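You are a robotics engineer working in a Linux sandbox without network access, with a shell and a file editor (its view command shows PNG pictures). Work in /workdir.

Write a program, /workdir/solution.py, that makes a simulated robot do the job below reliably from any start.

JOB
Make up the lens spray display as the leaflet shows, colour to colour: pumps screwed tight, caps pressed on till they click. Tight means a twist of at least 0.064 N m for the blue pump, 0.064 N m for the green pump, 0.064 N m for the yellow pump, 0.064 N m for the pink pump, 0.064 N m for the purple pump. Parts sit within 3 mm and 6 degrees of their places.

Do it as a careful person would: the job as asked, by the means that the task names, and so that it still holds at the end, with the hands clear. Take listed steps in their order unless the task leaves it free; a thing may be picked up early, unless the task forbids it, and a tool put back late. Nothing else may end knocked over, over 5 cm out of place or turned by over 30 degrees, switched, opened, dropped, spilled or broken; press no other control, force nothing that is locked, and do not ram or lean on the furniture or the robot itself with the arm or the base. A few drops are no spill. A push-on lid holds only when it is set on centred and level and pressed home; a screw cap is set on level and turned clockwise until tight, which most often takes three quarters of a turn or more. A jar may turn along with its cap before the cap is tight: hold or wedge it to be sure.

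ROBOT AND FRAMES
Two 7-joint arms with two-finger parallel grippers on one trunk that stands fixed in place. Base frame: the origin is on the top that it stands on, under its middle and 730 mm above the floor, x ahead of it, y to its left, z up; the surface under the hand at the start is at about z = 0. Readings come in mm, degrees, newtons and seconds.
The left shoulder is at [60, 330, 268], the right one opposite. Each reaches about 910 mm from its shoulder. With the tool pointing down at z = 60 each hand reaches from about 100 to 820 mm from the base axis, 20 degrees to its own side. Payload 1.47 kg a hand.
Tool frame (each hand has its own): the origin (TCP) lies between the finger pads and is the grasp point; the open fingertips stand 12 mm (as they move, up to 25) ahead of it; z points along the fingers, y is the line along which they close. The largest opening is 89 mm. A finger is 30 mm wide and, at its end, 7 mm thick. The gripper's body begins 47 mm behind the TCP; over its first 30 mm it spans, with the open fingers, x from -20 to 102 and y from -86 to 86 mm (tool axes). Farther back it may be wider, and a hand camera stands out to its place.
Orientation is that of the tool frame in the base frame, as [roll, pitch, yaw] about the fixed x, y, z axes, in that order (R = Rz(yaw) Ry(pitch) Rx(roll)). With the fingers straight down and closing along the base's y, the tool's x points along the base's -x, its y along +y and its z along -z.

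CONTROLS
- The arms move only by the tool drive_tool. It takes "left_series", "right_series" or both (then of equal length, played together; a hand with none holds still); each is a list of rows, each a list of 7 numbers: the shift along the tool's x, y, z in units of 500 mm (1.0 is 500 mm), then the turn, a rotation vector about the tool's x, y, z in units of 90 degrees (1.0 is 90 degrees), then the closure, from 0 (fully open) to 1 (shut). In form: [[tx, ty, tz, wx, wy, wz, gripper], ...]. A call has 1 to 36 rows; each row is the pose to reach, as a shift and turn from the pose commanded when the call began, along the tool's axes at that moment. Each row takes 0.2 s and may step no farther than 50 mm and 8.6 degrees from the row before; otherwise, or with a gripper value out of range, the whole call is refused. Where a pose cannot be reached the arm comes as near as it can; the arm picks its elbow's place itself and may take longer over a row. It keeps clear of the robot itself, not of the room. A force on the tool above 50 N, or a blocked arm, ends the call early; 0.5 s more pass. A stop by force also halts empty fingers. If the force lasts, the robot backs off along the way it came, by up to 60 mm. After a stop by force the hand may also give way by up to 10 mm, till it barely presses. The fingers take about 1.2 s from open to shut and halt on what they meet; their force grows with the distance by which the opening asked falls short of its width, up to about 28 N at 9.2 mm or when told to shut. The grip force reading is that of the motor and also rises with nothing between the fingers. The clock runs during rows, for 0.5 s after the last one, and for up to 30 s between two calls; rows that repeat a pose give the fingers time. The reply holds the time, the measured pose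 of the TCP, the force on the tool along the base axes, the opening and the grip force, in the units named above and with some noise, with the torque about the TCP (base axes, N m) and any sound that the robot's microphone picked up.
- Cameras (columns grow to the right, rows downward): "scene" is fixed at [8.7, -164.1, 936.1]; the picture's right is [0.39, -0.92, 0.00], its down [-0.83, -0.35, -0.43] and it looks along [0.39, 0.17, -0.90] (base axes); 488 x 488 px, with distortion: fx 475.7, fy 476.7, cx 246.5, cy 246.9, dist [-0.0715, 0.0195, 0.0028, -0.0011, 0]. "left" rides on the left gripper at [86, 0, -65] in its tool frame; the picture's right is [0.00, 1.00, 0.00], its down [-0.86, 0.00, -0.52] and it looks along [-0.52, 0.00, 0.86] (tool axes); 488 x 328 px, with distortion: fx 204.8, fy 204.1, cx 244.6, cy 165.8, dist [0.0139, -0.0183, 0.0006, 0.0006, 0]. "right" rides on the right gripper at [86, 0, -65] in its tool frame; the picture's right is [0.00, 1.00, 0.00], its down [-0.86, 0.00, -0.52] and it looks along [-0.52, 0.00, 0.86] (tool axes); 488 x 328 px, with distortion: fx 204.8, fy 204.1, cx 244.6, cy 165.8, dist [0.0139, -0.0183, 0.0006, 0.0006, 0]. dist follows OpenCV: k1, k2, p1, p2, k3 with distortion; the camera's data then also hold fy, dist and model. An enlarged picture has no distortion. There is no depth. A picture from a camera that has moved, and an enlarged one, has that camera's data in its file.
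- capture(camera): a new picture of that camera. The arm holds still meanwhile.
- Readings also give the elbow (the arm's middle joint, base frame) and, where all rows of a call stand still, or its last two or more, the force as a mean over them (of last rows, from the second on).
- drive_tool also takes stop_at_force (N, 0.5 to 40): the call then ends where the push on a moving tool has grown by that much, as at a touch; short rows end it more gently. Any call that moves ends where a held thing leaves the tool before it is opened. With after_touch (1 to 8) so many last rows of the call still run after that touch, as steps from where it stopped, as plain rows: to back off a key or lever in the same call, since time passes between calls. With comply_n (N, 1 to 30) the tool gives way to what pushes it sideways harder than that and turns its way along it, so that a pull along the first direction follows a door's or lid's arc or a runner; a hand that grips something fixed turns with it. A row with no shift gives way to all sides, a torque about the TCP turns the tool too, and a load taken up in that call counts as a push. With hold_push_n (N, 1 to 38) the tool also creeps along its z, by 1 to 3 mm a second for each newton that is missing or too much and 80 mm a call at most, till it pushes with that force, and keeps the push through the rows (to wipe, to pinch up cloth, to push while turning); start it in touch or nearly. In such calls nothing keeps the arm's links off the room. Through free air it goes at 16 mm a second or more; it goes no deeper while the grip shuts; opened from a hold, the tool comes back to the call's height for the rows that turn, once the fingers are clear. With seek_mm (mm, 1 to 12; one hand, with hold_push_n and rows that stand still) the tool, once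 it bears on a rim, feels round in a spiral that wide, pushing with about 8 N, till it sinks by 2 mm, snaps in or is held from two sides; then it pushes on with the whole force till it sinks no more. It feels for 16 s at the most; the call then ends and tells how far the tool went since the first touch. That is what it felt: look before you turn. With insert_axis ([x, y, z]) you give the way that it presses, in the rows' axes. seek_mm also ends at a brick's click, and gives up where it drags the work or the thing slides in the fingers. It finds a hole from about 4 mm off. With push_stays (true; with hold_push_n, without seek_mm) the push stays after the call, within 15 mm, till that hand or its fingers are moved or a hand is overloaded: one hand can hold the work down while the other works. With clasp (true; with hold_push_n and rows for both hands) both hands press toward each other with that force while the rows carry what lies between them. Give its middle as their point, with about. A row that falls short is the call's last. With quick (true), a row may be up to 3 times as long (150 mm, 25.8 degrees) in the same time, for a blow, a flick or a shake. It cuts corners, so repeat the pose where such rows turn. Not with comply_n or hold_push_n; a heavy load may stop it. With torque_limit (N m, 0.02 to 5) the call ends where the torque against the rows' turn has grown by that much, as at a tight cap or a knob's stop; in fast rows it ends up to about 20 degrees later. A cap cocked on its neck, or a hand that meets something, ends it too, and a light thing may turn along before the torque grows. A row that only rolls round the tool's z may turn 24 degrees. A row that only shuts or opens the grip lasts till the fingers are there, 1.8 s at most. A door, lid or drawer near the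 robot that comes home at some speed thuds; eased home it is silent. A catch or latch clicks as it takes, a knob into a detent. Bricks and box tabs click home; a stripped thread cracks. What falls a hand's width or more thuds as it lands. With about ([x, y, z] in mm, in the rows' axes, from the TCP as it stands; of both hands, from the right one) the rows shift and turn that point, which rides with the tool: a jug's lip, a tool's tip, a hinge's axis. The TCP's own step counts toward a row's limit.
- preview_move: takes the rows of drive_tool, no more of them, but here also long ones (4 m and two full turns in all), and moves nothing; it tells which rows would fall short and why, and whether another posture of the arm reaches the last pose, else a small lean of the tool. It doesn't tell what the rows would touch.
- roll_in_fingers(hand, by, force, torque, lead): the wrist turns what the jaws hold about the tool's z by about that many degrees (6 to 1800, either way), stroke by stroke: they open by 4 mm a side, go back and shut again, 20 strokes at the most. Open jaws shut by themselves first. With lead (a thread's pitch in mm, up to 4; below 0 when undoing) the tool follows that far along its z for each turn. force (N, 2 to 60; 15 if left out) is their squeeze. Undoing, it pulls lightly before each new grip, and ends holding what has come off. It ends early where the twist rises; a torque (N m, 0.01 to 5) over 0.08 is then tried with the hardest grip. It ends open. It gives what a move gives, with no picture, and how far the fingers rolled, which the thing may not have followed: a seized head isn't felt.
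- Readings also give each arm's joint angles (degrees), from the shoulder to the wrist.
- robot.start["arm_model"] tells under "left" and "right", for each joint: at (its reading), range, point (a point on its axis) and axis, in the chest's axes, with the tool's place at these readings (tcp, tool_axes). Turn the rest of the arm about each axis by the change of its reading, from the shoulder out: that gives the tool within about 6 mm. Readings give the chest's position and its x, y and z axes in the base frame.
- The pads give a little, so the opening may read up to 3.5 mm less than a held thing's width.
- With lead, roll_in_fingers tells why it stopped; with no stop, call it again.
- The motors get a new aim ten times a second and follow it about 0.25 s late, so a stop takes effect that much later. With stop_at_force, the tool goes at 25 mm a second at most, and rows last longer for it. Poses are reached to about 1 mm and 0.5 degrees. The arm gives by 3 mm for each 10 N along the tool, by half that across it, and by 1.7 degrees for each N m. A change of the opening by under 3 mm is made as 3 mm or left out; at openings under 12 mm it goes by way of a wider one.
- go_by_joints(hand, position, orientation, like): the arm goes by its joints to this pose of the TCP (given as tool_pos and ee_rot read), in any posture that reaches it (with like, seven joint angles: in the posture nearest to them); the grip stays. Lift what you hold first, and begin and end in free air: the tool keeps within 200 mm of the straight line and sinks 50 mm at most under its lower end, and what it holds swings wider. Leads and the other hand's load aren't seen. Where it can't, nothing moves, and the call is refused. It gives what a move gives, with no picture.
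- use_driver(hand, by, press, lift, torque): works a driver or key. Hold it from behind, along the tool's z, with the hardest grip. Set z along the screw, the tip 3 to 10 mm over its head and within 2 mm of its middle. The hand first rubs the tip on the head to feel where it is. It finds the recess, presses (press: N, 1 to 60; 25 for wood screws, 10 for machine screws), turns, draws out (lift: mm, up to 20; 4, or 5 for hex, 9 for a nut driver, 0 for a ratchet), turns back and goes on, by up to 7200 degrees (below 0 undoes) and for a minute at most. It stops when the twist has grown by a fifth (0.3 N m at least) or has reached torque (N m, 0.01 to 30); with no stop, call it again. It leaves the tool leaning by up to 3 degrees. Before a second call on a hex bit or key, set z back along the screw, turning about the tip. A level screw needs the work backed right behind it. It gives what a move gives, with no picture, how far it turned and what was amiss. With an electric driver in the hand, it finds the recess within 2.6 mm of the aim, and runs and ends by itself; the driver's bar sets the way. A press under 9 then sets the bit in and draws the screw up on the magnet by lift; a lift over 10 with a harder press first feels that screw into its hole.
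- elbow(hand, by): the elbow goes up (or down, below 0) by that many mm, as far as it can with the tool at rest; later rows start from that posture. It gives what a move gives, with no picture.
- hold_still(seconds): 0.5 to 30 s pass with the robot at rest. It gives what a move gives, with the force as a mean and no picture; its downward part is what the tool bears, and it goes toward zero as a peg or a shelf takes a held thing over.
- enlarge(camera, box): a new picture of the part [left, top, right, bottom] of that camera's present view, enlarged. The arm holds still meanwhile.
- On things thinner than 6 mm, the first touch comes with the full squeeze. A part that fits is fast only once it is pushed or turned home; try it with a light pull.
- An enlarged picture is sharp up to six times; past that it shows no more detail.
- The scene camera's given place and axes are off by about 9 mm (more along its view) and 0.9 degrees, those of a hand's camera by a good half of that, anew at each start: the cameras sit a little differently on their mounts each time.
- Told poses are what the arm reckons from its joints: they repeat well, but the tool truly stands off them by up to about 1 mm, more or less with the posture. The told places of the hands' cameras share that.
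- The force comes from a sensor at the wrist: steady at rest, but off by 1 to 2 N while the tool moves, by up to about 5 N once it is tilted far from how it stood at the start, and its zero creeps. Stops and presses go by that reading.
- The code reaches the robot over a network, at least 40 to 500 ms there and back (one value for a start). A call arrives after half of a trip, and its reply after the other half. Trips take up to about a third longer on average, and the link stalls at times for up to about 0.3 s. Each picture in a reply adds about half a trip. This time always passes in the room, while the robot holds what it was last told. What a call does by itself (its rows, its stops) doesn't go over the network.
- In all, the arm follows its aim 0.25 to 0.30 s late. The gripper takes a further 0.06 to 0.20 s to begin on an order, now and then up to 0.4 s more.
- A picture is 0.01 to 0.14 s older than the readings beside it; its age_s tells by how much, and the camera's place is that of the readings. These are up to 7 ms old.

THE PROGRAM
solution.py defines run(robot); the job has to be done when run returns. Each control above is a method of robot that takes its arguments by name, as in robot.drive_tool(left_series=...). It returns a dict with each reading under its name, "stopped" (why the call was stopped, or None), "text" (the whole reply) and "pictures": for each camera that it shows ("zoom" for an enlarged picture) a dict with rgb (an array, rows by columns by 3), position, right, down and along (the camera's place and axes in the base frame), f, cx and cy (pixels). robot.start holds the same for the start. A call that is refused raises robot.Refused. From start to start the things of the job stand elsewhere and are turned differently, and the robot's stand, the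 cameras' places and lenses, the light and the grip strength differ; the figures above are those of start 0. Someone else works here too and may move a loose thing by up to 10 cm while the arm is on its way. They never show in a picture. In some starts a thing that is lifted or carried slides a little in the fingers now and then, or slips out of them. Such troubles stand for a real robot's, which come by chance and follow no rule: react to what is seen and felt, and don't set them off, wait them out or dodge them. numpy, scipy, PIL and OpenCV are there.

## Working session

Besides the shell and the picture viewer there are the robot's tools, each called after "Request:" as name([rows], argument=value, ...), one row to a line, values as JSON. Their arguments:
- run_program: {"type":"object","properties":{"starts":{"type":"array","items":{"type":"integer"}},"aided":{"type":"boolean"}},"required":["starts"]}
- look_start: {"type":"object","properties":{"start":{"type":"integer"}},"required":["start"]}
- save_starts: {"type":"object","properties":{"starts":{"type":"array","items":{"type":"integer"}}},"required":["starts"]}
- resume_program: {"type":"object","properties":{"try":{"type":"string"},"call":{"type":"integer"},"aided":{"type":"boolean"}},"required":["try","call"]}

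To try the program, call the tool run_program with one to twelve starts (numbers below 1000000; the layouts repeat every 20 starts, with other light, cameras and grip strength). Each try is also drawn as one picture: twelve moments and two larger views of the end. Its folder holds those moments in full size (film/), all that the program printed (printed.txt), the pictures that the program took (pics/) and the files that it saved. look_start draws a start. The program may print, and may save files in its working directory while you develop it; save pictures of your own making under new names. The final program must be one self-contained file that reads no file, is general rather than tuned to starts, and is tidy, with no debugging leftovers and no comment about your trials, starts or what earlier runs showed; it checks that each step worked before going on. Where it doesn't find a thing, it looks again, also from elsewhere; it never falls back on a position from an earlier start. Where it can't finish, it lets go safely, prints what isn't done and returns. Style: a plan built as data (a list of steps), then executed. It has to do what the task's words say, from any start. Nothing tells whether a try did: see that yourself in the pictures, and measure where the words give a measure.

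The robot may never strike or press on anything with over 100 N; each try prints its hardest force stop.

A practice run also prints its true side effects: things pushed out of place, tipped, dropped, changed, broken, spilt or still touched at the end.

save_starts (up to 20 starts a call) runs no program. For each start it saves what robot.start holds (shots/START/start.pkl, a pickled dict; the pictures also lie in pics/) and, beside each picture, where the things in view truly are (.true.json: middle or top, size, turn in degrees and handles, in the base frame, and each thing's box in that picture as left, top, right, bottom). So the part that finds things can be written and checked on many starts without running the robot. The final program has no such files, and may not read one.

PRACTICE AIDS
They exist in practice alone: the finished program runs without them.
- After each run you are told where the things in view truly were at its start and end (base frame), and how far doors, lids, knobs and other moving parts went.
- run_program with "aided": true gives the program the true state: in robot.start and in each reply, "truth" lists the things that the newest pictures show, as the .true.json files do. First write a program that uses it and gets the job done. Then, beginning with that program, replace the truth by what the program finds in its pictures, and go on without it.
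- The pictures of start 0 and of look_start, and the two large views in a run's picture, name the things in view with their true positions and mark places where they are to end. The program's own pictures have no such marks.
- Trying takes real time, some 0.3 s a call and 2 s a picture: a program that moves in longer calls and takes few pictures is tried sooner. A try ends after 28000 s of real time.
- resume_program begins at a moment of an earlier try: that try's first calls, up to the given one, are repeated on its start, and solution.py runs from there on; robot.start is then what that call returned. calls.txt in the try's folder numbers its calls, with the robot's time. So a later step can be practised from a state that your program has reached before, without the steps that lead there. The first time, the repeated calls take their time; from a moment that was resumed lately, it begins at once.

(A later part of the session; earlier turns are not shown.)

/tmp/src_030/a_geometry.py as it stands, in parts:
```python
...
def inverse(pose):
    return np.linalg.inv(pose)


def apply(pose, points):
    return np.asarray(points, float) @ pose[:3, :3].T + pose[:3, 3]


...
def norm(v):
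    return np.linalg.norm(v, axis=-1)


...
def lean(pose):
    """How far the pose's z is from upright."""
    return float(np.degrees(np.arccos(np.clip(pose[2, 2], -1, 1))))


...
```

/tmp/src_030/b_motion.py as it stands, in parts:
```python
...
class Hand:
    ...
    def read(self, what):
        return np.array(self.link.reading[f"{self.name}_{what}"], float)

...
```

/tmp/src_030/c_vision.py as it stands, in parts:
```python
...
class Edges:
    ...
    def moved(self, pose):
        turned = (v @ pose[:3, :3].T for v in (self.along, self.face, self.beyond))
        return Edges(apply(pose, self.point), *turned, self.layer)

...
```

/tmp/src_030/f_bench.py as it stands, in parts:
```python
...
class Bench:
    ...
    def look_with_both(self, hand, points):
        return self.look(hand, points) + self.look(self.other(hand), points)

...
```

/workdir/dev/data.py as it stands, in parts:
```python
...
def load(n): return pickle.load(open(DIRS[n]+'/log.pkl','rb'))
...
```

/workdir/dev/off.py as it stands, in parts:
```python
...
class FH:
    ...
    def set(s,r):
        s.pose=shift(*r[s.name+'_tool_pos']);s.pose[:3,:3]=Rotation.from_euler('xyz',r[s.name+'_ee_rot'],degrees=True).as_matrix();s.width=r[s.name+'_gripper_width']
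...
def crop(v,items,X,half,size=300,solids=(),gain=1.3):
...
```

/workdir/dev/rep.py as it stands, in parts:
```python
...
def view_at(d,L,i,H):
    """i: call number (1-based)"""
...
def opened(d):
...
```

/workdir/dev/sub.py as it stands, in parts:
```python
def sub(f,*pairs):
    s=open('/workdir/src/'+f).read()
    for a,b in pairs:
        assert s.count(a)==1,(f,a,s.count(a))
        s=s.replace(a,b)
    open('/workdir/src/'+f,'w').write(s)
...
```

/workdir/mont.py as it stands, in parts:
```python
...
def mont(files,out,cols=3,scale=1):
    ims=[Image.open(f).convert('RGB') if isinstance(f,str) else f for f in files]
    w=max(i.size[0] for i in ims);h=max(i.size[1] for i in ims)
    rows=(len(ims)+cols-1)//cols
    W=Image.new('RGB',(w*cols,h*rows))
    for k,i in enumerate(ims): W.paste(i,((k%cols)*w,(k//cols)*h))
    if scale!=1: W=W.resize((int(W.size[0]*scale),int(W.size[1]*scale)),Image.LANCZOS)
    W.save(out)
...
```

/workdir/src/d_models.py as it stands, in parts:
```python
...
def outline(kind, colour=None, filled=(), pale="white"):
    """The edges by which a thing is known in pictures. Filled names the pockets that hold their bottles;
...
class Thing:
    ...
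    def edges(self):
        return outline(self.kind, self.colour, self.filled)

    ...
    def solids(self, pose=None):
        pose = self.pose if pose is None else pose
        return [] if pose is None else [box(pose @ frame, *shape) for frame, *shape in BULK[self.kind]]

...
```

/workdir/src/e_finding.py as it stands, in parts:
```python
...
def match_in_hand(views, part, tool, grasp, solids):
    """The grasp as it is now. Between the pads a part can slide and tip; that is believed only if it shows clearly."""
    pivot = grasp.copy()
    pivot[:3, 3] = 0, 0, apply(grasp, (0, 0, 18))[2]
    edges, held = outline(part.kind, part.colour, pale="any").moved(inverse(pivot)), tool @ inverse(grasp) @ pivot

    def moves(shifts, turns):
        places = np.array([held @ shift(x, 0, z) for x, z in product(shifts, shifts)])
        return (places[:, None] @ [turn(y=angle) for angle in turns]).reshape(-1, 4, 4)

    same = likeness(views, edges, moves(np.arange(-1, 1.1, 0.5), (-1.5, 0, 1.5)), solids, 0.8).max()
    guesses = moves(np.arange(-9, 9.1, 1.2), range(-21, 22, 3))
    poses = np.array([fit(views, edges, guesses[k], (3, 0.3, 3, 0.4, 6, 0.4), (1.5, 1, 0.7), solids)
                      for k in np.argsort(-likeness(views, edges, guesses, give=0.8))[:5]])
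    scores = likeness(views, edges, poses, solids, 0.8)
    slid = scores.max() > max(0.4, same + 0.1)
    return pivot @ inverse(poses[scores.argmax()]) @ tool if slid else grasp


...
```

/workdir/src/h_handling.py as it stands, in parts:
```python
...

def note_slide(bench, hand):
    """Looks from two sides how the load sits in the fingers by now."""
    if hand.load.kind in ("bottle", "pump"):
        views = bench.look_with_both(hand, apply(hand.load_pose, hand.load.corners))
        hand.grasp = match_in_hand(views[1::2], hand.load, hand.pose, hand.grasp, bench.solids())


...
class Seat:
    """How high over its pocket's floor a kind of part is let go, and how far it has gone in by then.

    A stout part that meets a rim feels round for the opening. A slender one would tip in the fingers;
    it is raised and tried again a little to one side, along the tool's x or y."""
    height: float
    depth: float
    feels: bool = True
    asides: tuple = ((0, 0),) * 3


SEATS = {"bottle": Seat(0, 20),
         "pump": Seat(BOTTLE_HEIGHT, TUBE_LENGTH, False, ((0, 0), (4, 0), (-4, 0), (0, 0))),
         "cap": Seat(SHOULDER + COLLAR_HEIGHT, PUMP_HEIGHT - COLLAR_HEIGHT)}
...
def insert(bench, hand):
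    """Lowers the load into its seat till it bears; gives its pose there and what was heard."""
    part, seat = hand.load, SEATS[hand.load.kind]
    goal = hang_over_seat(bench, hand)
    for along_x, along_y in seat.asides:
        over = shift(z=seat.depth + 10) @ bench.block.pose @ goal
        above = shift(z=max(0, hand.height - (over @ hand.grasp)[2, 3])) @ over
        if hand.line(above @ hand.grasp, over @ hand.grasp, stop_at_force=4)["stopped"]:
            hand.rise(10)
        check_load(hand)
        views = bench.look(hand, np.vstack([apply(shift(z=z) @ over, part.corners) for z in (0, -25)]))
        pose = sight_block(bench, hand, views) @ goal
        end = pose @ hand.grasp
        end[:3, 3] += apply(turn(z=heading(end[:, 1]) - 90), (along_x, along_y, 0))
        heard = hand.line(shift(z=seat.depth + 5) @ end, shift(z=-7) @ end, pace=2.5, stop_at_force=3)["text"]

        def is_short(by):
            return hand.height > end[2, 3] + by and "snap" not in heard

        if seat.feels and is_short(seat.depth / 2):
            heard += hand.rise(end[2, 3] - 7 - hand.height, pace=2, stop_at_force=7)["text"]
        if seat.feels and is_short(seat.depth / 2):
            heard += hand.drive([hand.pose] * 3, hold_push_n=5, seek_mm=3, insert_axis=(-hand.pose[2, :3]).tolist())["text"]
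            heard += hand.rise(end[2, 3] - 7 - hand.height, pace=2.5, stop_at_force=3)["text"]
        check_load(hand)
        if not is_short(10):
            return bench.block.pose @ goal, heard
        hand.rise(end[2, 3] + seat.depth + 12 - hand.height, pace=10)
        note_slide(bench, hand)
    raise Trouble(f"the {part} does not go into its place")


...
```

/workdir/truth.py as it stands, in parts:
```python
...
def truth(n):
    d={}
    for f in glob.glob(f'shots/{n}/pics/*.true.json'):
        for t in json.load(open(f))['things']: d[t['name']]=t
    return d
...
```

```bash
cd /workdir; cp -r src /tmp/src_032; grep -H -E "in hand|unload|!!" runs/030_*/trace.txt runs/027_*/trace.txt | grep -v "hard to get" | sed 's/runs.//; s/.trace.txt//' | cut -c1-170
```

```text
030_start53: 431  845.8 !! slot card (card) : the card is not where it was
030_start53: 435  849.0 !! slot card (card) : the card is not where it was
030_start53: 450  873.6 !! slot card (card) : the card is not where it was
030_start55: 174  354.1 !! fit pump (green pump) : the green pump is not where it was
030_start55: 309  646.4 !! fit pump (green pump) : the green pump is not where it was
030_start55: 423  915.6 !! press cap (yellow cap) : the yellow cap does not go into its place
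030_start55: 424  917.2 unload yellow cap
030_start55: 428  922.7 unload yellow cap
030_start55: 432  928.0 unload yellow cap
030_start55: 436  933.1 unload yellow cap
030_start55: 440  938.3 unload yellow cap
030_start55: 444  944.3 unload yellow cap
030_start55: 448  949.5 unload yellow cap
030_start55: 452  954.7 unload yellow cap
030_start55: 456  959.9 unload yellow cap
030_start55: 460  965.1 unload yellow cap
030_start55: 464  970.3 unload yellow cap
030_start55: 468  975.4 unload yellow cap
030_start55: 472  980.7 unload yellow cap
030_start55: 476  985.8 unload yellow cap
030_start55: 480  991.0 unload yellow cap
030_start55: 484  996.3 unload yellow cap
030_start55: 488 1001.5 unload yellow cap
030_start55: 492 1006.7 unload yellow cap
030_start55: 496 1011.8 unload yellow cap
030_start55: 500 1017.0 unload yellow cap
030_start55: 504 1022.2 unload yellow cap
030_start55: 508 1027.4 unload yellow cap
030_start55: 512 1032.6 unload yellow cap
030_start55: 516 1037.8 unload yellow cap
030_start55: 520 1043.0 unload yellow cap
030_start55: 524 1048.2 unload yellow cap
030_start55: 528 1053.5 unload yellow cap
030_start55: 532 1058.8 unload yellow cap
030_start55: 536 1064.2 unload yellow cap
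030_start55: 540 1069.6 unload yellow cap
030_start55: 544 1075.1 unload yellow cap
030_start55: 556 1093.2 !! slot card (card) : the card is not where it was
030_start55: 560 1097.2 !! slot card (card) : the card is not where it was
030_start56: 182  336.0 !! fit pump (yellow pump) : the fingers did not shut on the yellow pump as they should
030_start56: 304  551.0   in hand yellow pump same err [ 1.9  2.2 -0.9] tilt 0/5
030_start56: 367  661.0   in hand pink pump [ -2.6   0.7 -10.4   0.1   3.8   0.4] err [-8.5  2.1  1.5] tilt 4/10
030_start56: 376  666.9   in hand pink pump [ 4.9  0.1 -9.7 -0.   8.8 -0. ] err [-11.    3.2  11.1] tilt 9/14
030_start56: 385  671.9   in hand pink pump same err [-8.9  2.3 13.3] tilt 0/24
030_start56: 394  676.6   in hand pink pump same err [-9.1  1.5 13.2] tilt 0/24
030_start56: 394  676.6 !! fit pump (pink pump) : the pink pump does not go into its place
030_start56: 395  678.9 unload pink pump
030_start56: 558  987.4 !! slot card (card) : the card is not where it was
030_start56: 562  990.6 !! slot card (card) : the card is not where it was
030_start56: 566  993.6 !! slot card (card) : the card is not where it was
030_start56: 570  996.8 !! slot card (card) : the card is not where it was
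030_start56: 574  999.5 !! slot card (card) : the card is not where it was
030_start56: 589 1023.6 !! slot card (card) : the card is not where it was
030_start56: 593 1026.9 !! slot card (card) : the card is not where it was
030_start56: 632 1088.1 !! inspect : the card does not sit in its place
030_start58: 338  753.0 !! fit pump (yellow pump) : the yellow pump is not where it was
030_start59: 269  539.2 !! fit pump (pink pump) : the fingers did not shut on the pink pump as they should
030_start61: 147  268.2   in hand blue pump [-10.5   0.2  -6.9   0.    5.1   0.1] err [-6.8 -1.5 -7.5] tilt 5/8
030_start61: 156  275.3   in hand blue pump [-9.1 -0.1 -8.4 -0.1 10.4 -0.2] err [-12.9  -4.2  -9.2] tilt 10/14
030_start61: 165  285.2   in hand blue pump [ 9.1  0.1  0.9 -0.  -8.9 -0.1] err [-13.7  -3.8   0.5] tilt 9/26
030_start61: 174  294.9   in hand blue pump same err [-13.4  -3.9  -1. ] tilt 0/17
030_start61: 174  294.9 !! fit pump (blue pump) : the blue pump does not go into its place
030_start61: 175  297.6 unload blue pump
030_start62: 506 1055.5 !! slot card (card) : the card does not go into its place
030_start62: 544 1106.4 !! slot card (card) : the card does not go into its place
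030_start62: 582 1156.9 !! slot card (card) : the card does not go into its place
030_start62: 620 1208.0 !! slot card (card) : the card does not go into its place
030_start62: 658 1259.8 !! slot card (card) : the card does not go into its place
030_start63: 175  358.0 !! fit pump (green pump) : the hand did not get down to the green pump
027_start40:  47  100.2   in hand blue bottle same err [0.7 0.7 0.2] tilt 0/1
027_start40:  66  132.8   in hand green bottle same err [-0.6  1.4 -0.1] tilt 0/0
027_start40:  85  168.9   in hand yellow bottle same err [-0.3 -0.7 -0.2] tilt 0/1
027_start40: 105  220.6   in hand pink bottle same err [-0.1 -0.6 -0.9] tilt 0/1
027_start40: 122  248.5   in hand purple bottle same err [0.6 1.2 0.1] tilt 0/0
027_start40: 142  293.9   in hand blue pump same err [-0.3  0.3  0.7] tilt 0/1
027_start40: 167  350.5 !! fit pump (blue pump) : drive_tool was refused: the rows must be a list of 1 to 36 entries
027_start40: 181  374.3   in hand green pump same err [-0.7 -0.5 -0.8] tilt 0/3
027_start40: 206  429.6 !! fit pump (green pump) : drive_tool was refused: the rows must be a list of 1 to 36 entries
027_start40: 221  459.5 !! fit pump (yellow pump) : the block is not where it was
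027_start40: 221  459.5 unload yellow pump
027_start40: 225  467.5   in hand yellow pump same err [ 0.4  2.3 -0.3] tilt 90/90
027_start40: 254  515.1   in hand pink pump same err [0.3 0.1 0.4] tilt 0/0
027_start40: 279  570.4 !! fit pump (pink pump) : drive_tool was refused: the rows must be a list of 1 to 36 entries
027_start40: 294  600.4   in hand purple pump same err [ 0.5  0.  -1.8] tilt 0/0
027_start40: 322  661.6 !! fit pump (purple pump) : drive_tool was refused: the rows must be a list of 1 to 36 entries
027_start40: 330  672.6 !! fit pump (blue pump) : the block is not where it was
027_start40: 373  774.9 !! fit pump (green pump) : the green pump is not on its bottle
027_start40: 421  901.2   in hand yellow pump same err [ 0.7  0.1 -1.4] tilt 0/0
027_start40: 449  963.7 !! fit pump (yellow pump) : drive_tool was refused: the rows must be a list of 1 to 36 entries
027_start40: 459  977.6 !! fit pump (pink pump) : the pink pump is not on its bottle
027_start40: 504 1195.1 !! fit pump (purple pump) : the purple pump is not on its bottle
027_start40: 548 1363.9 !! fit pump (blue pump) : the blue pump is not on its bottle
027_start40: 582 1498.7 !! fit pump (green pump) : the green pump is not found
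027_start40: 596 1542.7 !! fit pump (yellow pump) : drive_tool was refused: the rows must be a list of 1 to 36 entries
027_start40: 602 1549.8 !! fit pump (pink pump) : the pink pump is not where it was
027_start40: 637 1705.4 !! fit pump (purple pump) : the purple pump is not found
027_start40: 641 1736.6 !! fit pump (blue pump) : the blue pump is not where it was
027_start40: 675 1884.2 !! fit pump (green pump) : the green pump is not found
027_start40: 681 1915.6 !! fit pump (yellow pump) : the block is not where it was
027_start40: 722 2132.0 !! fit pump (pink pump) : the fingers did not shut on the pink pump as they should
027_start40: 757 2287.0 !! fit pump (purple pump) : the purple pump is not found
027_start40: 796 2503.8 !! fit pump (blue pump) : the fingers did not shut on the blue pump as they should
027_start40: 830 2667.9 !! fit pump (green pump) : the green pump is not found
027_start40: 868 2857.9 !! fit pump (yellow pump) : the block is not where it was
027_start40: 909 3057.3 !! fit pump (pink pump) : the fingers did not shut on the pink pump as they should
027_start40: 944 3236.3 !! fit pump (purple pump) : the purple pump is not found
027_start40: 979 3418.0 !! fit pump (blue pump) : the fingers did not shut on the blue pump as they should
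027_start40:1013 3559.6 !! fit pump (green pump) : the green pump is not found
027_start40:1051 3796.1 !! fit pump (yellow pump) : the block is not where it was
027_start40:1092 4014.2 !! fit pump (pink pump) : the fingers did not shut on the pink pump as they should
027_start40:1127 4178.6 !! fit pump (purple pump) : the purple pump is not found
027_start40:1159 4367.9 !! press cap (blue cap) : its pump is not screwed on
027_start40:1191 4556.5 !! press cap (green cap) : its pump is not screwed on
027_start40:1223 4729.5 !! press cap (yellow cap) : its pump is not screwed on
027_start40:1255 4910.1 !! press cap (pink cap) : its pump is not screwed on
027_start40:1287 5097.7 !! press cap (purple cap) : its pump is not screwed on
027_start40:1319 5283.4 !! press cap (blue cap) : its pump is not screwed on
027_start40:1351 5467.7 !! press cap (green cap) : its pump is not screwed on
027_start40:1383 5655.0 !! press cap (yellow cap) : its pump is not screwed on
027_start40:1415 5838.7 !! press cap (pink cap) : its pump is not screwed on
027_start40:1447 6022.0 !! press cap (purple cap) : its pump is not screwed on
027_start40:1479 6206.1 !! press cap (blue cap) : its pump is not screwed on
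027_start40:1511 6389.4 !! press cap (green cap) : its pump is not screwed on
027_start40:1543 6583.1 !! press cap (yellow cap) : its pump is not screwed on
027_start40:1575 6779.3 !! press cap (pink cap) : its pump is not screwed on
027_start40:1607 6979.1 !! press cap (purple cap) : its pump is not screwed on
027_start40:1639 7199.7 !! press cap (blue cap) : its pump is not screwed on
027_start40:1671 7381.6 !! press cap (green cap) : its pump is not screwed on
027_start40:1703 7565.5 !! press cap (yellow cap) : its pump is not screwed on
027_start40:1735 7752.1 !! press cap (pink cap) : its pump is not screwed on
027_start40:1763 7910.0 !! press cap (purple cap) : its pump is not screwed on
027_start40:1795 8090.4 !! press cap (blue cap) : its pump is not screwed on
027_start40:1827 8272.7 !! press cap (green cap) : its pump is not screwed on
027_start40:1859 8480.6 !! press cap (yellow cap) : its pump is not screwed on
027_start40:1891 8680.7 !! press cap (pink cap) : its pump is not screwed on
027_start40:1923 8882.7 !! press cap (purple cap) : its pump is not screwed on
027_start40:1955 9078.4 !! press cap (blue cap) : its pump is not screwed on
027_start40:1987 9263.7 !! press cap (green cap) : its pump is not screwed on
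027_start40:2019 9475.7 !! press cap (yellow cap) : its pump is not screwed on
027_start40:2051 9670.7 !! press cap (pink cap) : its pump is not screwed on
027_start40:2083 9855.7 !! press cap (purple cap) : its pump is not screwed on
027_start41:  46  105.4   in hand yellow cap [ 8.6  0.1 -8.6 -0.  -7.   0. ] err [ 0.2 -7.3  6.9] tilt 7/0
027_start41:  65  141.1   in hand blue bottle same err [-0.1  0.3 -0.5] tilt 0/0
027_start41:  84  174.0   in hand green bottle same err [ 0.  -0.6  0.6] tilt 0/1
027_start41: 103  226.9   in hand yellow bottle same err [ 0.2 -0.9  0.2] tilt 0/0
027_start41: 122  275.9   in hand pink bottle same err [0.4 1.9 0.6] tilt 0/0
027_start41: 136  304.0 !! seat bottle (purple bottle) : the fingers did not shut on the purple bottle as they should
027_start41: 146  316.7 !! seat bottle (purple bottle) : the fingers did not shut on the purple bottle as they should
027_start41: 154  330.7 !! seat bottle (purple bottle) : the fingers did not shut on the purple bottle as they should
027_start41: 162  348.1 !! seat bottle (purple bottle) : the fingers did not shut on the purple bottle as they should
027_start41: 170  363.6 !! seat bottle (purple bottle) : the fingers did not shut on the purple bottle as they should
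027_start41: 176  370.0 !! seat bottle (purple bottle) : the purple bottle is not where it was
027_start41: 223  521.9   in hand blue pump [-4.2  0.4  5.9  0.  -4.1 -0. ] err [-6.3 -6.4  1.7] tilt 4/1
027_start41: 228  529.4   in hand blue pump same err [-5.9 -6.   0.9] tilt 0/4
027_start41: 233  535.2   in hand blue pump same err [-6.5 -5.6  1. ] tilt 0/4
027_start41: 238  542.4   in hand blue pump same err [-6.6 -5.4  0.7] tilt 0/4
027_start41: 240  548.1 !! fit pump (blue pump) : the blue pump does not go into its place
027_start41: 241  549.7 unload blue pump
027_start41: 245  553.9   in hand blue pump same err [ 1.4  0.1 -8.4] tilt 90/94
027_start41: 259  585.8 !! fit pump (green pump) : the fingers did not shut on the green pump as they should
027_start41: 275  614.3   in hand pink pump same err [ 0.2 -0.1 -0.5] tilt 0/0
027_start41: 301  677.1 !! fit pump (pink pump) : drive_tool was refused: the rows must be a list of 1 to 36 entries
027_start41: 302  678.9 !! fit pump (purple pump) : its bottle is not in its pocket
027_start41: 316  706.8   in hand blue pump [-9.  -0.   8.5  0.  -2.5 -0. ] err [-9.6 -8.5  2.4] tilt 2/0
027_start41: 321  714.8   in hand blue pump same err [-9.5 -8.6  2.3] tilt 0/3
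027_start41: 326  721.8   in hand blue pump same err [-9.4 -9.   1.7] tilt 0/2
027_start41: 331  729.0   in hand blue pump same err [-9.  -8.9  1.2] tilt 0/2
027_start41: 333  734.7 !! fit pump (blue pump) : the blue pump does not go into its place
027_start41: 334  736.3 unload blue pump
027_start41: 338  740.6   in hand blue pump same err [  1.8   0.5 -13.9] tilt 90/95
027_start41: 349  760.4 !! fit pump (green pump) : the green pump is not where it was
027_start41: 375  810.4   in hand yellow pump same err [ 0.2  0.1 -0.6] tilt 0/0
027_start41: 401  873.1 !! fit pump (yellow pump) : drive_tool was refused: the rows must be a list of 1 to 36 entries
027_start41: 411  888.2 !! fit pump (pink pump) : the pink pump is not on its bottle
027_start41: 447 1055.1 !! fit pump (purple pump) : its bottle is not in its pocket
027_start41: 460 1108.2   in hand blue pump same err [-0.3  0.3 -0.1] tilt 0/1
027_start41: 485 1167.1 !! fit pump (blue pump) : drive_tool was refused: the rows must be a list of 1 to 36 entries
027_start41: 502 1194.8   in hand green pump same err [-0.3  0.7  0.1] tilt 0/1
027_start41: 530 1258.1 !! fit pump (green pump) : drive_tool was refused: the rows must be a list of 1 to 36 entries
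027_start41: 540 1273.7 !! fit pump (yellow pump) : the yellow pump is not on its bottle
027_start41: 571 1368.2 !! fit pump (pink pump) : no hand can get at the pink pump
027_start41: 571 1368.2 !! fit pump (purple pump) : its bottle is not in its pocket
027_start41: 578 1398.2 !! fit pump (blue pump) : the blue pump is not on its bottle
027_start41: 624 1624.7 !! fit pump (green pump) : drive_tool was refused: the rows must be a list of 1 to 36 entries
027_start41: 629 1633.2 !! fit pump (yellow pump) : the yellow pump is not where it was
027_start41: 630 1635.9 !! fit pump (pink pump) : no hand can get at the pink pump
027_start41: 630 1635.9 !! fit pump (purple pump) : its bottle is not in its pocket
027_start41: 634 1642.9 !! fit pump (blue pump) : the blue pump is not where it was
027_start41: 641 1648.5 !! fit pump (green pump) : the block is not where it was
027_start41: 678 1835.6 !! fit pump (yellow pump) : the yellow pump is not where it was
< truncated lines 191-689 >
...yellow cap) : its pump is not screwed on
027_start48:1356 4334.2 !! press cap (pink cap) : its pump is not screwed on
027_start48:1388 4408.3 !! press cap (purple cap) : its pump is not screwed on
027_start48:1420 4503.4 !! press cap (blue cap) : its pump is not screwed on
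027_start48:1452 4590.5 !! press cap (green cap) : its pump is not screwed on
027_start48:1484 4688.2 !! press cap (yellow cap) : its pump is not screwed on
027_start48:1516 4774.9 !! press cap (pink cap) : its pump is not screwed on
027_start48:1548 4843.2 !! press cap (purple cap) : its pump is not screwed on
027_start48:1580 4923.5 !! press cap (blue cap) : its pump is not screwed on
027_start48:1612 5003.2 !! press cap (green cap) : its pump is not screwed on
027_start48:1644 5085.6 !! press cap (yellow cap) : its pump is not screwed on
027_start48:1676 5176.3 !! press cap (pink cap) : its pump is not screwed on
027_start48:1708 5267.3 !! press cap (purple cap) : its pump is not screwed on
027_start48:1736 5345.3 !! press cap (blue cap) : its pump is not screwed on
027_start48:1768 5419.9 !! press cap (green cap) : its pump is not screwed on
027_start48:1800 5497.9 !! press cap (yellow cap) : its pump is not screwed on
027_start48:1832 5589.2 !! press cap (pink cap) : its pump is not screwed on
027_start48:1864 5678.5 !! press cap (purple cap) : its pump is not screwed on
027_start48:1896 5766.4 !! press cap (blue cap) : its pump is not screwed on
027_start48:1928 5842.3 !! press cap (green cap) : its pump is not screwed on
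027_start48:1960 5928.2 !! press cap (yellow cap) : its pump is not screwed on
027_start48:1988 5998.1 !! press cap (pink cap) : its pump is not screwed on
027_start48:2020 6079.3 !! press cap (purple cap) : its pump is not screwed on
027_start48:2052 6165.4 !! press cap (blue cap) : its pump is not screwed on
027_start48:2084 6243.6 !! press cap (green cap) : its pump is not screwed on
027_start48:2116 6322.7 !! press cap (yellow cap) : its pump is not screwed on
027_start48:2148 6404.6 !! press cap (pink cap) : its pump is not screwed on
027_start48:2180 6485.8 !! press cap (purple cap) : its pump is not screwed on
027_start49:  48  111.6   in hand blue bottle same err [-1.2  0.2 -0.1] tilt 0/0
027_start49:  65  140.5   in hand green bottle same err [-0.4  1.1  0.2] tilt 0/1
027_start49:  84  177.2   in hand yellow bottle same err [ 0.1 -0.1  0.1] tilt 0/0
027_start49: 103  212.0   in hand pink bottle same err [ 0.4  2.4 -0.6] tilt 0/0
027_start49: 122  255.4   in hand purple bottle same err [-0.1  0.3 -0.6] tilt 0/0
027_start49: 141  305.2   in hand blue pump same err [-0.3  0.3 -0.6] tilt 0/0
027_start49: 166  367.6 !! fit pump (blue pump) : drive_tool was refused: the rows must be a list of 1 to 36 entries
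027_start49: 185  404.2   in hand yellow pump same err [ 0.2 -0.5 -0.8] tilt 0/0
027_start49: 211  464.2 !! fit pump (yellow pump) : drive_tool was refused: the rows must be a list of 1 to 36 entries
027_start49: 216  473.1 !! fit pump (pink pump) : the pink pump is not where it was
027_start49: 230  504.7   in hand purple pump same err [-0.5 -0.1  0.8] tilt 0/0
027_start49: 255  564.1 !! fit pump (purple pump) : drive_tool was refused: the rows must be a list of 1 to 36 entries
027_start49: 266  585.9 !! fit pump (blue pump) : the blue pump is not on its bottle
027_start49: 325  768.3   in hand green pump same err [-0.   0.8 -0.3] tilt 1/1
027_start49: 350  826.9 !! fit pump (green pump) : drive_tool was refused: the rows must be a list of 1 to 36 entries
027_start49: 363  844.9 !! fit pump (yellow pump) : drive_tool was refused: the rows must be a list of 1 to 36 entries
027_start49: 364  846.7 !! fit pump (pink pump) : no hand can get at the pink pump
027_start49: 374  867.9 !! fit pump (purple pump) : the purple pump is not on its bottle
027_start49: 410  968.6 !! fit pump (blue pump) : the fingers did not shut on the blue pump as they should
027_start49: 420  987.5 !! fit pump (green pump) : the green pump is not on its bottle
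027_start49: 463 1122.6 !! fit pump (yellow pump) : the yellow pump is not on its bottle
027_start49: 497 1244.8 !! fit pump (pink pump) : no hand can get at the pink pump
027_start49: 499 1275.0 !! fit pump (purple pump) : stopped (right hand): the arm was blocked (hand on something outside); the commanded pose is now the measured one
027_start49: 505 1283.4 !! fit pump (blue pump) : the blue pump is not where it was
027_start49: 523 1311.0 !! fit pump (green pump) : the fingers did not shut on the green pump as they should
027_start49: 528 1317.8 !! fit pump (yellow pump) : the yellow pump is not where it was
027_start49: 529 1321.5 !! fit pump (pink pump) : no hand can get at the pink pump
027_start49: 532 1329.5 !! fit pump (purple pump) : stopped (right hand): the arm was blocked (hand on something outside); the commanded pose is now the measured one
027_start49: 538 1340.0 !! fit pump (blue pump) : the blue pump is not where it was
027_start49: 546 1355.9 !! fit pump (green pump) : the fingers did not shut on the green pump as they should
027_start49: 547 1357.5 !! fit pump (yellow pump) : no hand can get at the yellow pump
027_start49: 548 1359.8 !! fit pump (pink pump) : no hand can get at the pink pump
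027_start49: 551 1370.5 !! fit pump (purple pump) : stopped (right hand): the arm was blocked (hand on something outside); the commanded pose is now the measured one
027_start49: 557 1378.4 !! fit pump (blue pump) : the blue pump is not where it was
027_start49: 562 1384.4 !! fit pump (green pump) : the green pump is not where it was
027_start49: 563 1387.0 !! fit pump (yellow pump) : no hand can get at the yellow pump
027_start49: 563 1387.0 !! fit pump (pink pump) : no hand can get at the pink pump
027_start49: 566 1395.8 !! fit pump (purple pump) : stopped (right hand): the arm was blocked (hand on something outside); the commanded pose is now the measured one
027_start49: 567 1397.4 !! press cap (blue cap) : its pump is not screwed on
027_start49: 567 1397.4 !! press cap (green cap) : its pump is not screwed on
027_start49: 567 1397.4 !! press cap (yellow cap) : its pump is not screwed on
027_start49: 567 1397.4 !! press cap (pink cap) : its pump is not screwed on
027_start49: 567 1397.4 !! press cap (purple cap) : its pump is not screwed on
027_start49: 567 1397.4 !! press cap (blue cap) : its pump is not screwed on
027_start49: 567 1397.4 !! press cap (green cap) : its pump is not screwed on
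027_start49: 567 1397.4 !! press cap (yellow cap) : its pump is not screwed on
027_start49: 567 1397.4 !! press cap (pink cap) : its pump is not screwed on
027_start49: 567 1397.4 !! press cap (purple cap) : its pump is not screwed on
027_start49: 567 1397.4 !! press cap (blue cap) : its pump is not screwed on
027_start49: 567 1397.4 !! press cap (green cap) : its pump is not screwed on
027_start49: 567 1397.4 !! press cap (yellow cap) : its pump is not screwed on
027_start49: 567 1397.4 !! press cap (pink cap) : its pump is not screwed on
027_start49: 567 1397.4 !! press cap (purple cap) : its pump is not screwed on
027_start49: 567 1397.4 !! press cap (blue cap) : its pump is not screwed on
027_start49: 567 1397.4 !! press cap (green cap) : its pump is not screwed on
027_start49: 567 1397.4 !! press cap (yellow cap) : its pump is not screwed on
027_start49: 567 1397.4 !! press cap (pink cap) : its pump is not screwed on
027_start49: 567 1397.4 !! press cap (purple cap) : its pump is not screwed on
027_start49: 567 1397.4 !! press cap (blue cap) : its pump is not screwed on
027_start49: 567 1397.4 !! press cap (green cap) : its pump is not screwed on
027_start49: 567 1397.4 !! press cap (yellow cap) : its pump is not screwed on
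027_start49: 567 1397.4 !! press cap (pink cap) : its pump is not screwed on
027_start49: 567 1397.4 !! press cap (purple cap) : its pump is not screwed on
027_start49: 567 1397.4 !! press cap (blue cap) : its pump is not screwed on
027_start49: 567 1397.4 !! press cap (green cap) : its pump is not screwed on
027_start49: 567 1397.4 !! press cap (yellow cap) : its pump is not screwed on
027_start49: 567 1397.4 !! press cap (pink cap) : its pump is not screwed on
027_start49: 567 1397.4 !! press cap (purple cap) : its pump is not screwed on
027_start50:  43   96.5 !! seat bottle (blue bottle) : stopped (left hand): the held thing left the tool; the commanded pose is now the measured one
027_start50:  88  240.8   in hand green bottle same err [-0.1 -0.4  0.4] tilt 0/0
027_start50: 107  272.3   in hand yellow bottle same err [-0.6  0.6  0.3] tilt 0/0
027_start50: 127  325.9   in hand pink bottle same err [ 0.6 -0.6  0.5] tilt 0/0
027_start50: 146  363.2   in hand purple bottle same err [ 0.7  0.8 -0.1] tilt 0/0
027_start50: 186  482.9 !! seat bottle (blue bottle) : the blue bottle is not found
027_start50: 218  599.6 !! seat bottle (blue bottle) : the blue bottle is not found
027_start50: 250  726.0 !! seat bottle (blue bottle) : the blue bottle is not found
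027_start50: 282  851.5 !! seat bottle (blue bottle) : the blue bottle is not found
027_start50: 314  983.5 !! seat bottle (blue bottle) : the blue bottle is not found
027_start50: 314  983.5 !! fit pump (blue pump) : its bottle is not in its pocket
027_start50: 327 1022.2   in hand green pump [-11.6  -0.3   6.9  -0.    9.7   0. ] err [-7.4 -6.4 -1.4] tilt 10/0
027_start50: 335 1042.1 !! fit pump (green pump) : stopped in row 5 (left hand): the force on the tool changed by as much as was asked; the commanded pose now lies on the
027_start50: 350 1062.2   in hand yellow pump same err [-0.1  0.  -0.5] tilt 0/0
027_start50: 376 1122.4 !! fit pump (yellow pump) : drive_tool was refused: the rows must be a list of 1 to 36 entries
027_start50: 391 1154.5   in hand pink pump same err [ 0.1 -0.2 -0. ] tilt 0/0
027_start50: 417 1217.7 !! fit pump (pink pump) : drive_tool was refused: the rows must be a list of 1 to 36 entries
027_start50: 431 1238.4   in hand purple pump same err [ 0.2  0.2 -0.8] tilt 0/0
027_start50: 458 1294.0 !! fit pump (purple pump) : drive_tool was refused: the rows must be a list of 1 to 36 entries
027_start50: 459 1295.5 !! fit pump (blue pump) : its bottle is not in its pocket
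027_start50: 481 1337.8 !! fit pump (green pump) : drive_tool was refused: the rows must be a list of 1 to 36 entries
027_start50: 491 1351.7 !! fit pump (yellow pump) : the yellow pump is not on its bottle
027_start50: 536 1575.0 !! fit pump (pink pump) : the pink pump is not on its bottle
027_start50: 583 1812.0 !! fit pump (purple pump) : drive_tool was refused: the rows must be a list of 1 to 36 entries
027_start50: 584 1813.7 !! fit pump (blue pump) : its bottle is not in its pocket
027_start50: 593 1825.8 !! fit pump (green pump) : the green pump is not on its bottle
027_start50: 633 2045.7 !! fit pump (yellow pump) : the yellow pump is not where it was
027_start50: 668 2229.0 !! fit pump (pink pump) : the pink pump is not found
027_start50: 677 2276.5 !! fit pump (purple pump) : the purple pump is not on its bottle
027_start50: 712 2473.5 !! fit pump (blue pump) : its bottle is not in its pocket
027_start50: 719 2516.8 !! fit pump (green pump) : the fingers did not shut on the green pump as they should
027_start50: 725 2523.7 !! fit pump (yellow pump) : the yellow pump is not where it was
027_start50: 760 2719.0 !! fit pump (pink pump) : the pink pump is not found
027_start50: 788 2902.0 !! fit pump (purple pump) : the purple pump is not found
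027_start50: 788 2902.0 !! fit pump (blue pump) : its bottle is not in its pocket
027_start50: 792 2935.9 !! fit pump (green pump) : the green pump is not where it was
027_start50: 797 2944.3 !! fit pump (yellow pump) : the yellow pump is not where it was
027_start50: 832 3144.1 !! fit pump (pink pump) : the pink pump is not found
027_start50: 864 3323.9 !! fit pump (purple pump) : no hand can get at the purple pump
027_start50: 864 3323.9 !! fit pump (blue pump) : its bottle is not in its pocket
027_start50: 868 3355.8 !! fit pump (green pump) : the green pump is not where it was
027_start50: 873 3361.2 !! fit pump (yellow pump) : the yellow pump is not where it was
027_start50: 904 3474.6 !! fit pump (pink pump) : the pink pump is not found
027_start50: 904 3474.6 !! fit pump (purple pump) : no hand can get at the purple pump
027_start50: 904 3474.6 !! press cap (blue cap) : its pump is not screwed on
027_start50: 904 3474.6 !! press cap (green cap) : its pump is not screwed on
027_start50: 904 3474.6 !! press cap (yellow cap) : its pump is not screwed on
027_start50: 904 3474.6 !! press cap (pink cap) : its pump is not screwed on
027_start50: 904 3474.6 !! press cap (purple cap) : its pump is not screwed on
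027_start50: 904 3474.6 !! press cap (blue cap) : its pump is not screwed on
027_start50: 904 3474.6 !! press cap (green cap) : its pump is not screwed on
027_start50: 904 3474.6 !! press cap (yellow cap) : its pump is not screwed on
027_start50: 904 3474.6 !! press cap (pink cap) : its pump is not screwed on
027_start50: 904 3474.6 !! press cap (purple cap) : its pump is not screwed on
027_start50: 904 3474.6 !! press cap (blue cap) : its pump is not screwed on
027_start50: 904 3474.6 !! press cap (green cap) : its pump is not screwed on
027_start50: 904 3474.6 !! press cap (yellow cap) : its pump is not screwed on
027_start50: 904 3474.6 !! press cap (pink cap) : its pump is not screwed on
027_start50: 904 3474.6 !! press cap (purple cap) : its pump is not screwed on
027_start50: 904 3474.6 !! press cap (blue cap) : its pump is not screwed on
027_start50: 904 3474.6 !! press cap (green cap) : its pump is not screwed on
027_start50: 904 3474.6 !! press cap (yellow cap) : its pump is not screwed on
027_start50: 904 3474.6 !! press cap (pink cap) : its pump is not screwed on
027_start50: 904 3474.6 !! press cap (purple cap) : its pump is not screwed on
027_start50: 904 3474.6 !! press cap (blue cap) : its pump is not screwed on
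027_start50: 904 3474.6 !! press cap (green cap) : its pump is not screwed on
027_start50: 904 3474.6 !! press cap (yellow cap) : its pump is not screwed on
027_start50: 904 3474.6 !! press cap (pink cap) : its pump is not screwed on
027_start50: 904 3474.6 !! press cap (purple cap) : its pump is not screwed on
027_start50: 904 3474.6 !! press cap (blue cap) : its pump is not screwed on
027_start50: 904 3474.6 !! press cap (green cap) : its pump is not screwed on
027_start50: 904 3474.6 !! press cap (yellow cap) : its pump is not screwed on
027_start50: 904 3474.6 !! press cap (pink cap) : its pump is not screwed on
027_start50: 904 3474.6 !! press cap (purple cap) : its pump is not screwed on
027_start51:  35   48.7 !! survey : the block is not found
027_start51:  68   86.4 !! survey : the block is not found
027_start51: 100  122.5 !! survey : the block is not found
027_start51: 132  158.0 !! survey : the block is not found
027_start51: 164  202.9 !! survey : the block is not found
027_start51: 192  245.6 !! survey : the block is not found
```

```bash
cd /workdir; cat > /tmp/p1.py <<'E'
exec(open('/workdir/dev/rep.py').read())
import re
cases=[]
for d in sorted(glob.glob('/workdir/runs/027_*'))+['030_start56','030_start61']:
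    d=os.path.basename(d)
    try: N=pickle.load(open(f'/workdir/runs/{d}/notes.pkl','rb'));L,H,blk=opened(d)
    except Exception as e: print(d,'skip');continue
    seen=set()
    for n in N:
        if n.get('kind') not in('pump','bottle') or (n['kind'],n['colour']) in seen: continue
        seen.add((n['kind'],n['colour']))
        i=n['i']
        try: V=[view_at(d,L,j,H) for j in (i-2,i)]
        except Exception as e: print(d,i,'bad',repr(e)[:50]);continue
        t=V[0].truth.get(f"{n['colour']} {n['kind']}") or V[1].truth.get(f"{n['colour']} {n['kind']}")
        if not t: continue
        P=n['tool']@inverse(n['grasp']);e=apply(P,(0,0,-7.25 if n['kind']=='pump' else 38.5))-t['centre']
        import copy
        for v in V: v.hand=copy.copy(v.hand)
        cases.append(dict(d=d,V=V,n=n,t=t,e=e,P=P))
pickle.dump([dict(c,V=[dict(vars(v),hand=vars(v.hand)) for v in c['V']]) for c in cases],open('/tmp/hand_cases.pkl','wb'))
print(len(cases),Counter(c['n']['kind'] for c in cases))
for c in cases:
    if norm(c['e'])>2.5 or c['t']['tilt']>3: print(c['d'],c['n']['i'],c['n']['kind'],c['n']['colour'],c['e'],c['t']['tilt'],round(lean(c['P'])))
ims=[]
for c in cases:
    if (c['d'],c['n']['colour'],c['n']['kind']) in [('030_start56','pink','pump'),('030_start61','blue','pump'),('027_start41','blue','pump'),('027_start50','green','pump')]:
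        for v in c['V']: ims.append(crop(v,[(outline('pump',c['n']['colour']),c['P'])],apply(c['P'],(0,0,-7)),55,360))
mont(ims,'/tmp/m.png',4)
E
timeout 560 python3 /tmp/p1.py 2>&1 | tail -40
```

```text
027_start47 66 bad KeyError('camera')
027_start47 83 bad KeyError('camera')
027_start47 102 bad KeyError('camera')
027_start47 121 bad KeyError('camera')
027_start47 141 bad KeyError('camera')
027_start47 182 bad KeyError('camera')
027_start47 222 bad KeyError('camera')
027_start47 263 bad KeyError('camera')
027_start47 403 bad KeyError('camera')
027_start48 46 bad KeyError('camera')
027_start48 63 bad KeyError('camera')
027_start48 80 bad KeyError('camera')
027_start48 99 bad KeyError('camera')
027_start48 116 bad KeyError('camera')
027_start48 134 bad KeyError('camera')
027_start48 172 bad KeyError('camera')
027_start48 211 bad KeyError('camera')
027_start48 250 bad KeyError('camera')
027_start48 541 bad KeyError('camera')
027_start49 47 bad KeyError('camera')
027_start49 64 bad KeyError('camera')
027_start49 83 bad KeyError('camera')
027_start49 102 bad KeyError('camera')
027_start49 121 bad KeyError('camera')
027_start49 140 bad KeyError('camera')
027_start49 184 bad KeyError('camera')
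027_start49 229 bad KeyError('camera')
027_start49 324 bad KeyError('camera')
027_start50 87 bad KeyError('camera')
027_start50 106 bad KeyError('camera')
027_start50 126 bad KeyError('camera')
027_start50 145 bad KeyError('camera')
027_start50 326 bad KeyError('camera')
027_start50 349 bad KeyError('camera')
027_start50 390 bad KeyError('camera')
027_start50 430 bad KeyError('camera')
3 Counter({'pump': 3})
030_start56 303 pump yellow [ 1.86  2.22 -0.95] 5 0
030_start56 366 pump pink [ 0.3   0.23 -0.83] 10 0
030_start61 146 pump blue [ 0.77  0.56 -1.84] 8 0
```

View /tmp/m.png

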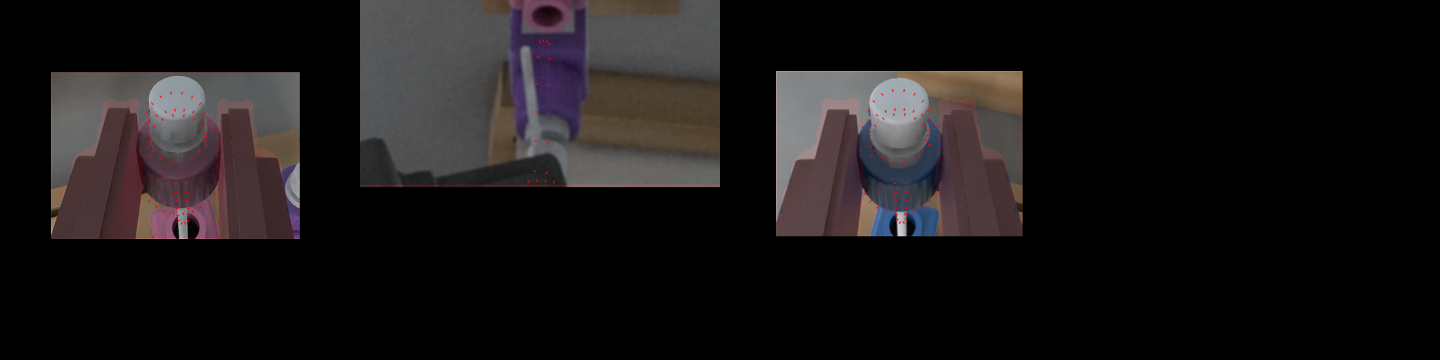

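```bash
cd /workdir; cat > /tmp/e3.py <<'E'
exec(open('/workdir/dev/sub.py').read())
sub('h_handling.py',
('''    """Looks from two sides how the load sits in the fingers by now."""
    if hand.load.kind in ("bottle", "pump"):
        views = bench.look_with_both(hand, apply(hand.load_pose, hand.load.corners))
        hand.grasp = match_in_hand(views[1::2], hand.load, hand.pose, hand.grasp, bench.solids())
''','''    """Looks from two sides how the load sits in the fingers by now."""
    views = bench.look_with_both(hand, apply(hand.load_pose, hand.load.corners))
    hand.grasp = match_in_hand(views[1::2], hand.load, hand.pose, hand.grasp, bench.solids())
'''),
('''        note_slide(bench, hand)
    raise''','''        if part.kind == "bottle":
            note_slide(bench, hand)
    raise'''),
('''    it is raised and tried again a little to one side, along the tool's x or y."""''','''    it is raised and tried again a little to one side, the way it can slide between the pads."""'''),
('asides: tuple = ((0, 0),) * 3','asides: tuple = (0, 0, 0)'),
('((0, 0), (4, 0), (-4, 0), (0, 0))','(0, 4, -4)'),
('for along_x, along_y in seat.asides:','for aside in seat.asides:'),
('(along_x, along_y, 0))','(aside, 0, 0))'),
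('if not is_short(10):','if not is_short(max(10, seat.depth / 3)):'))
sub('e_finding.py',
('outline(part.kind, part.colour, pale="any").moved(inverse(pivot))','part.edges.moved(inverse(pivot))'))
E
python3 /tmp/e3.py; bash dev/build.sh
```

```text
(no output)
```

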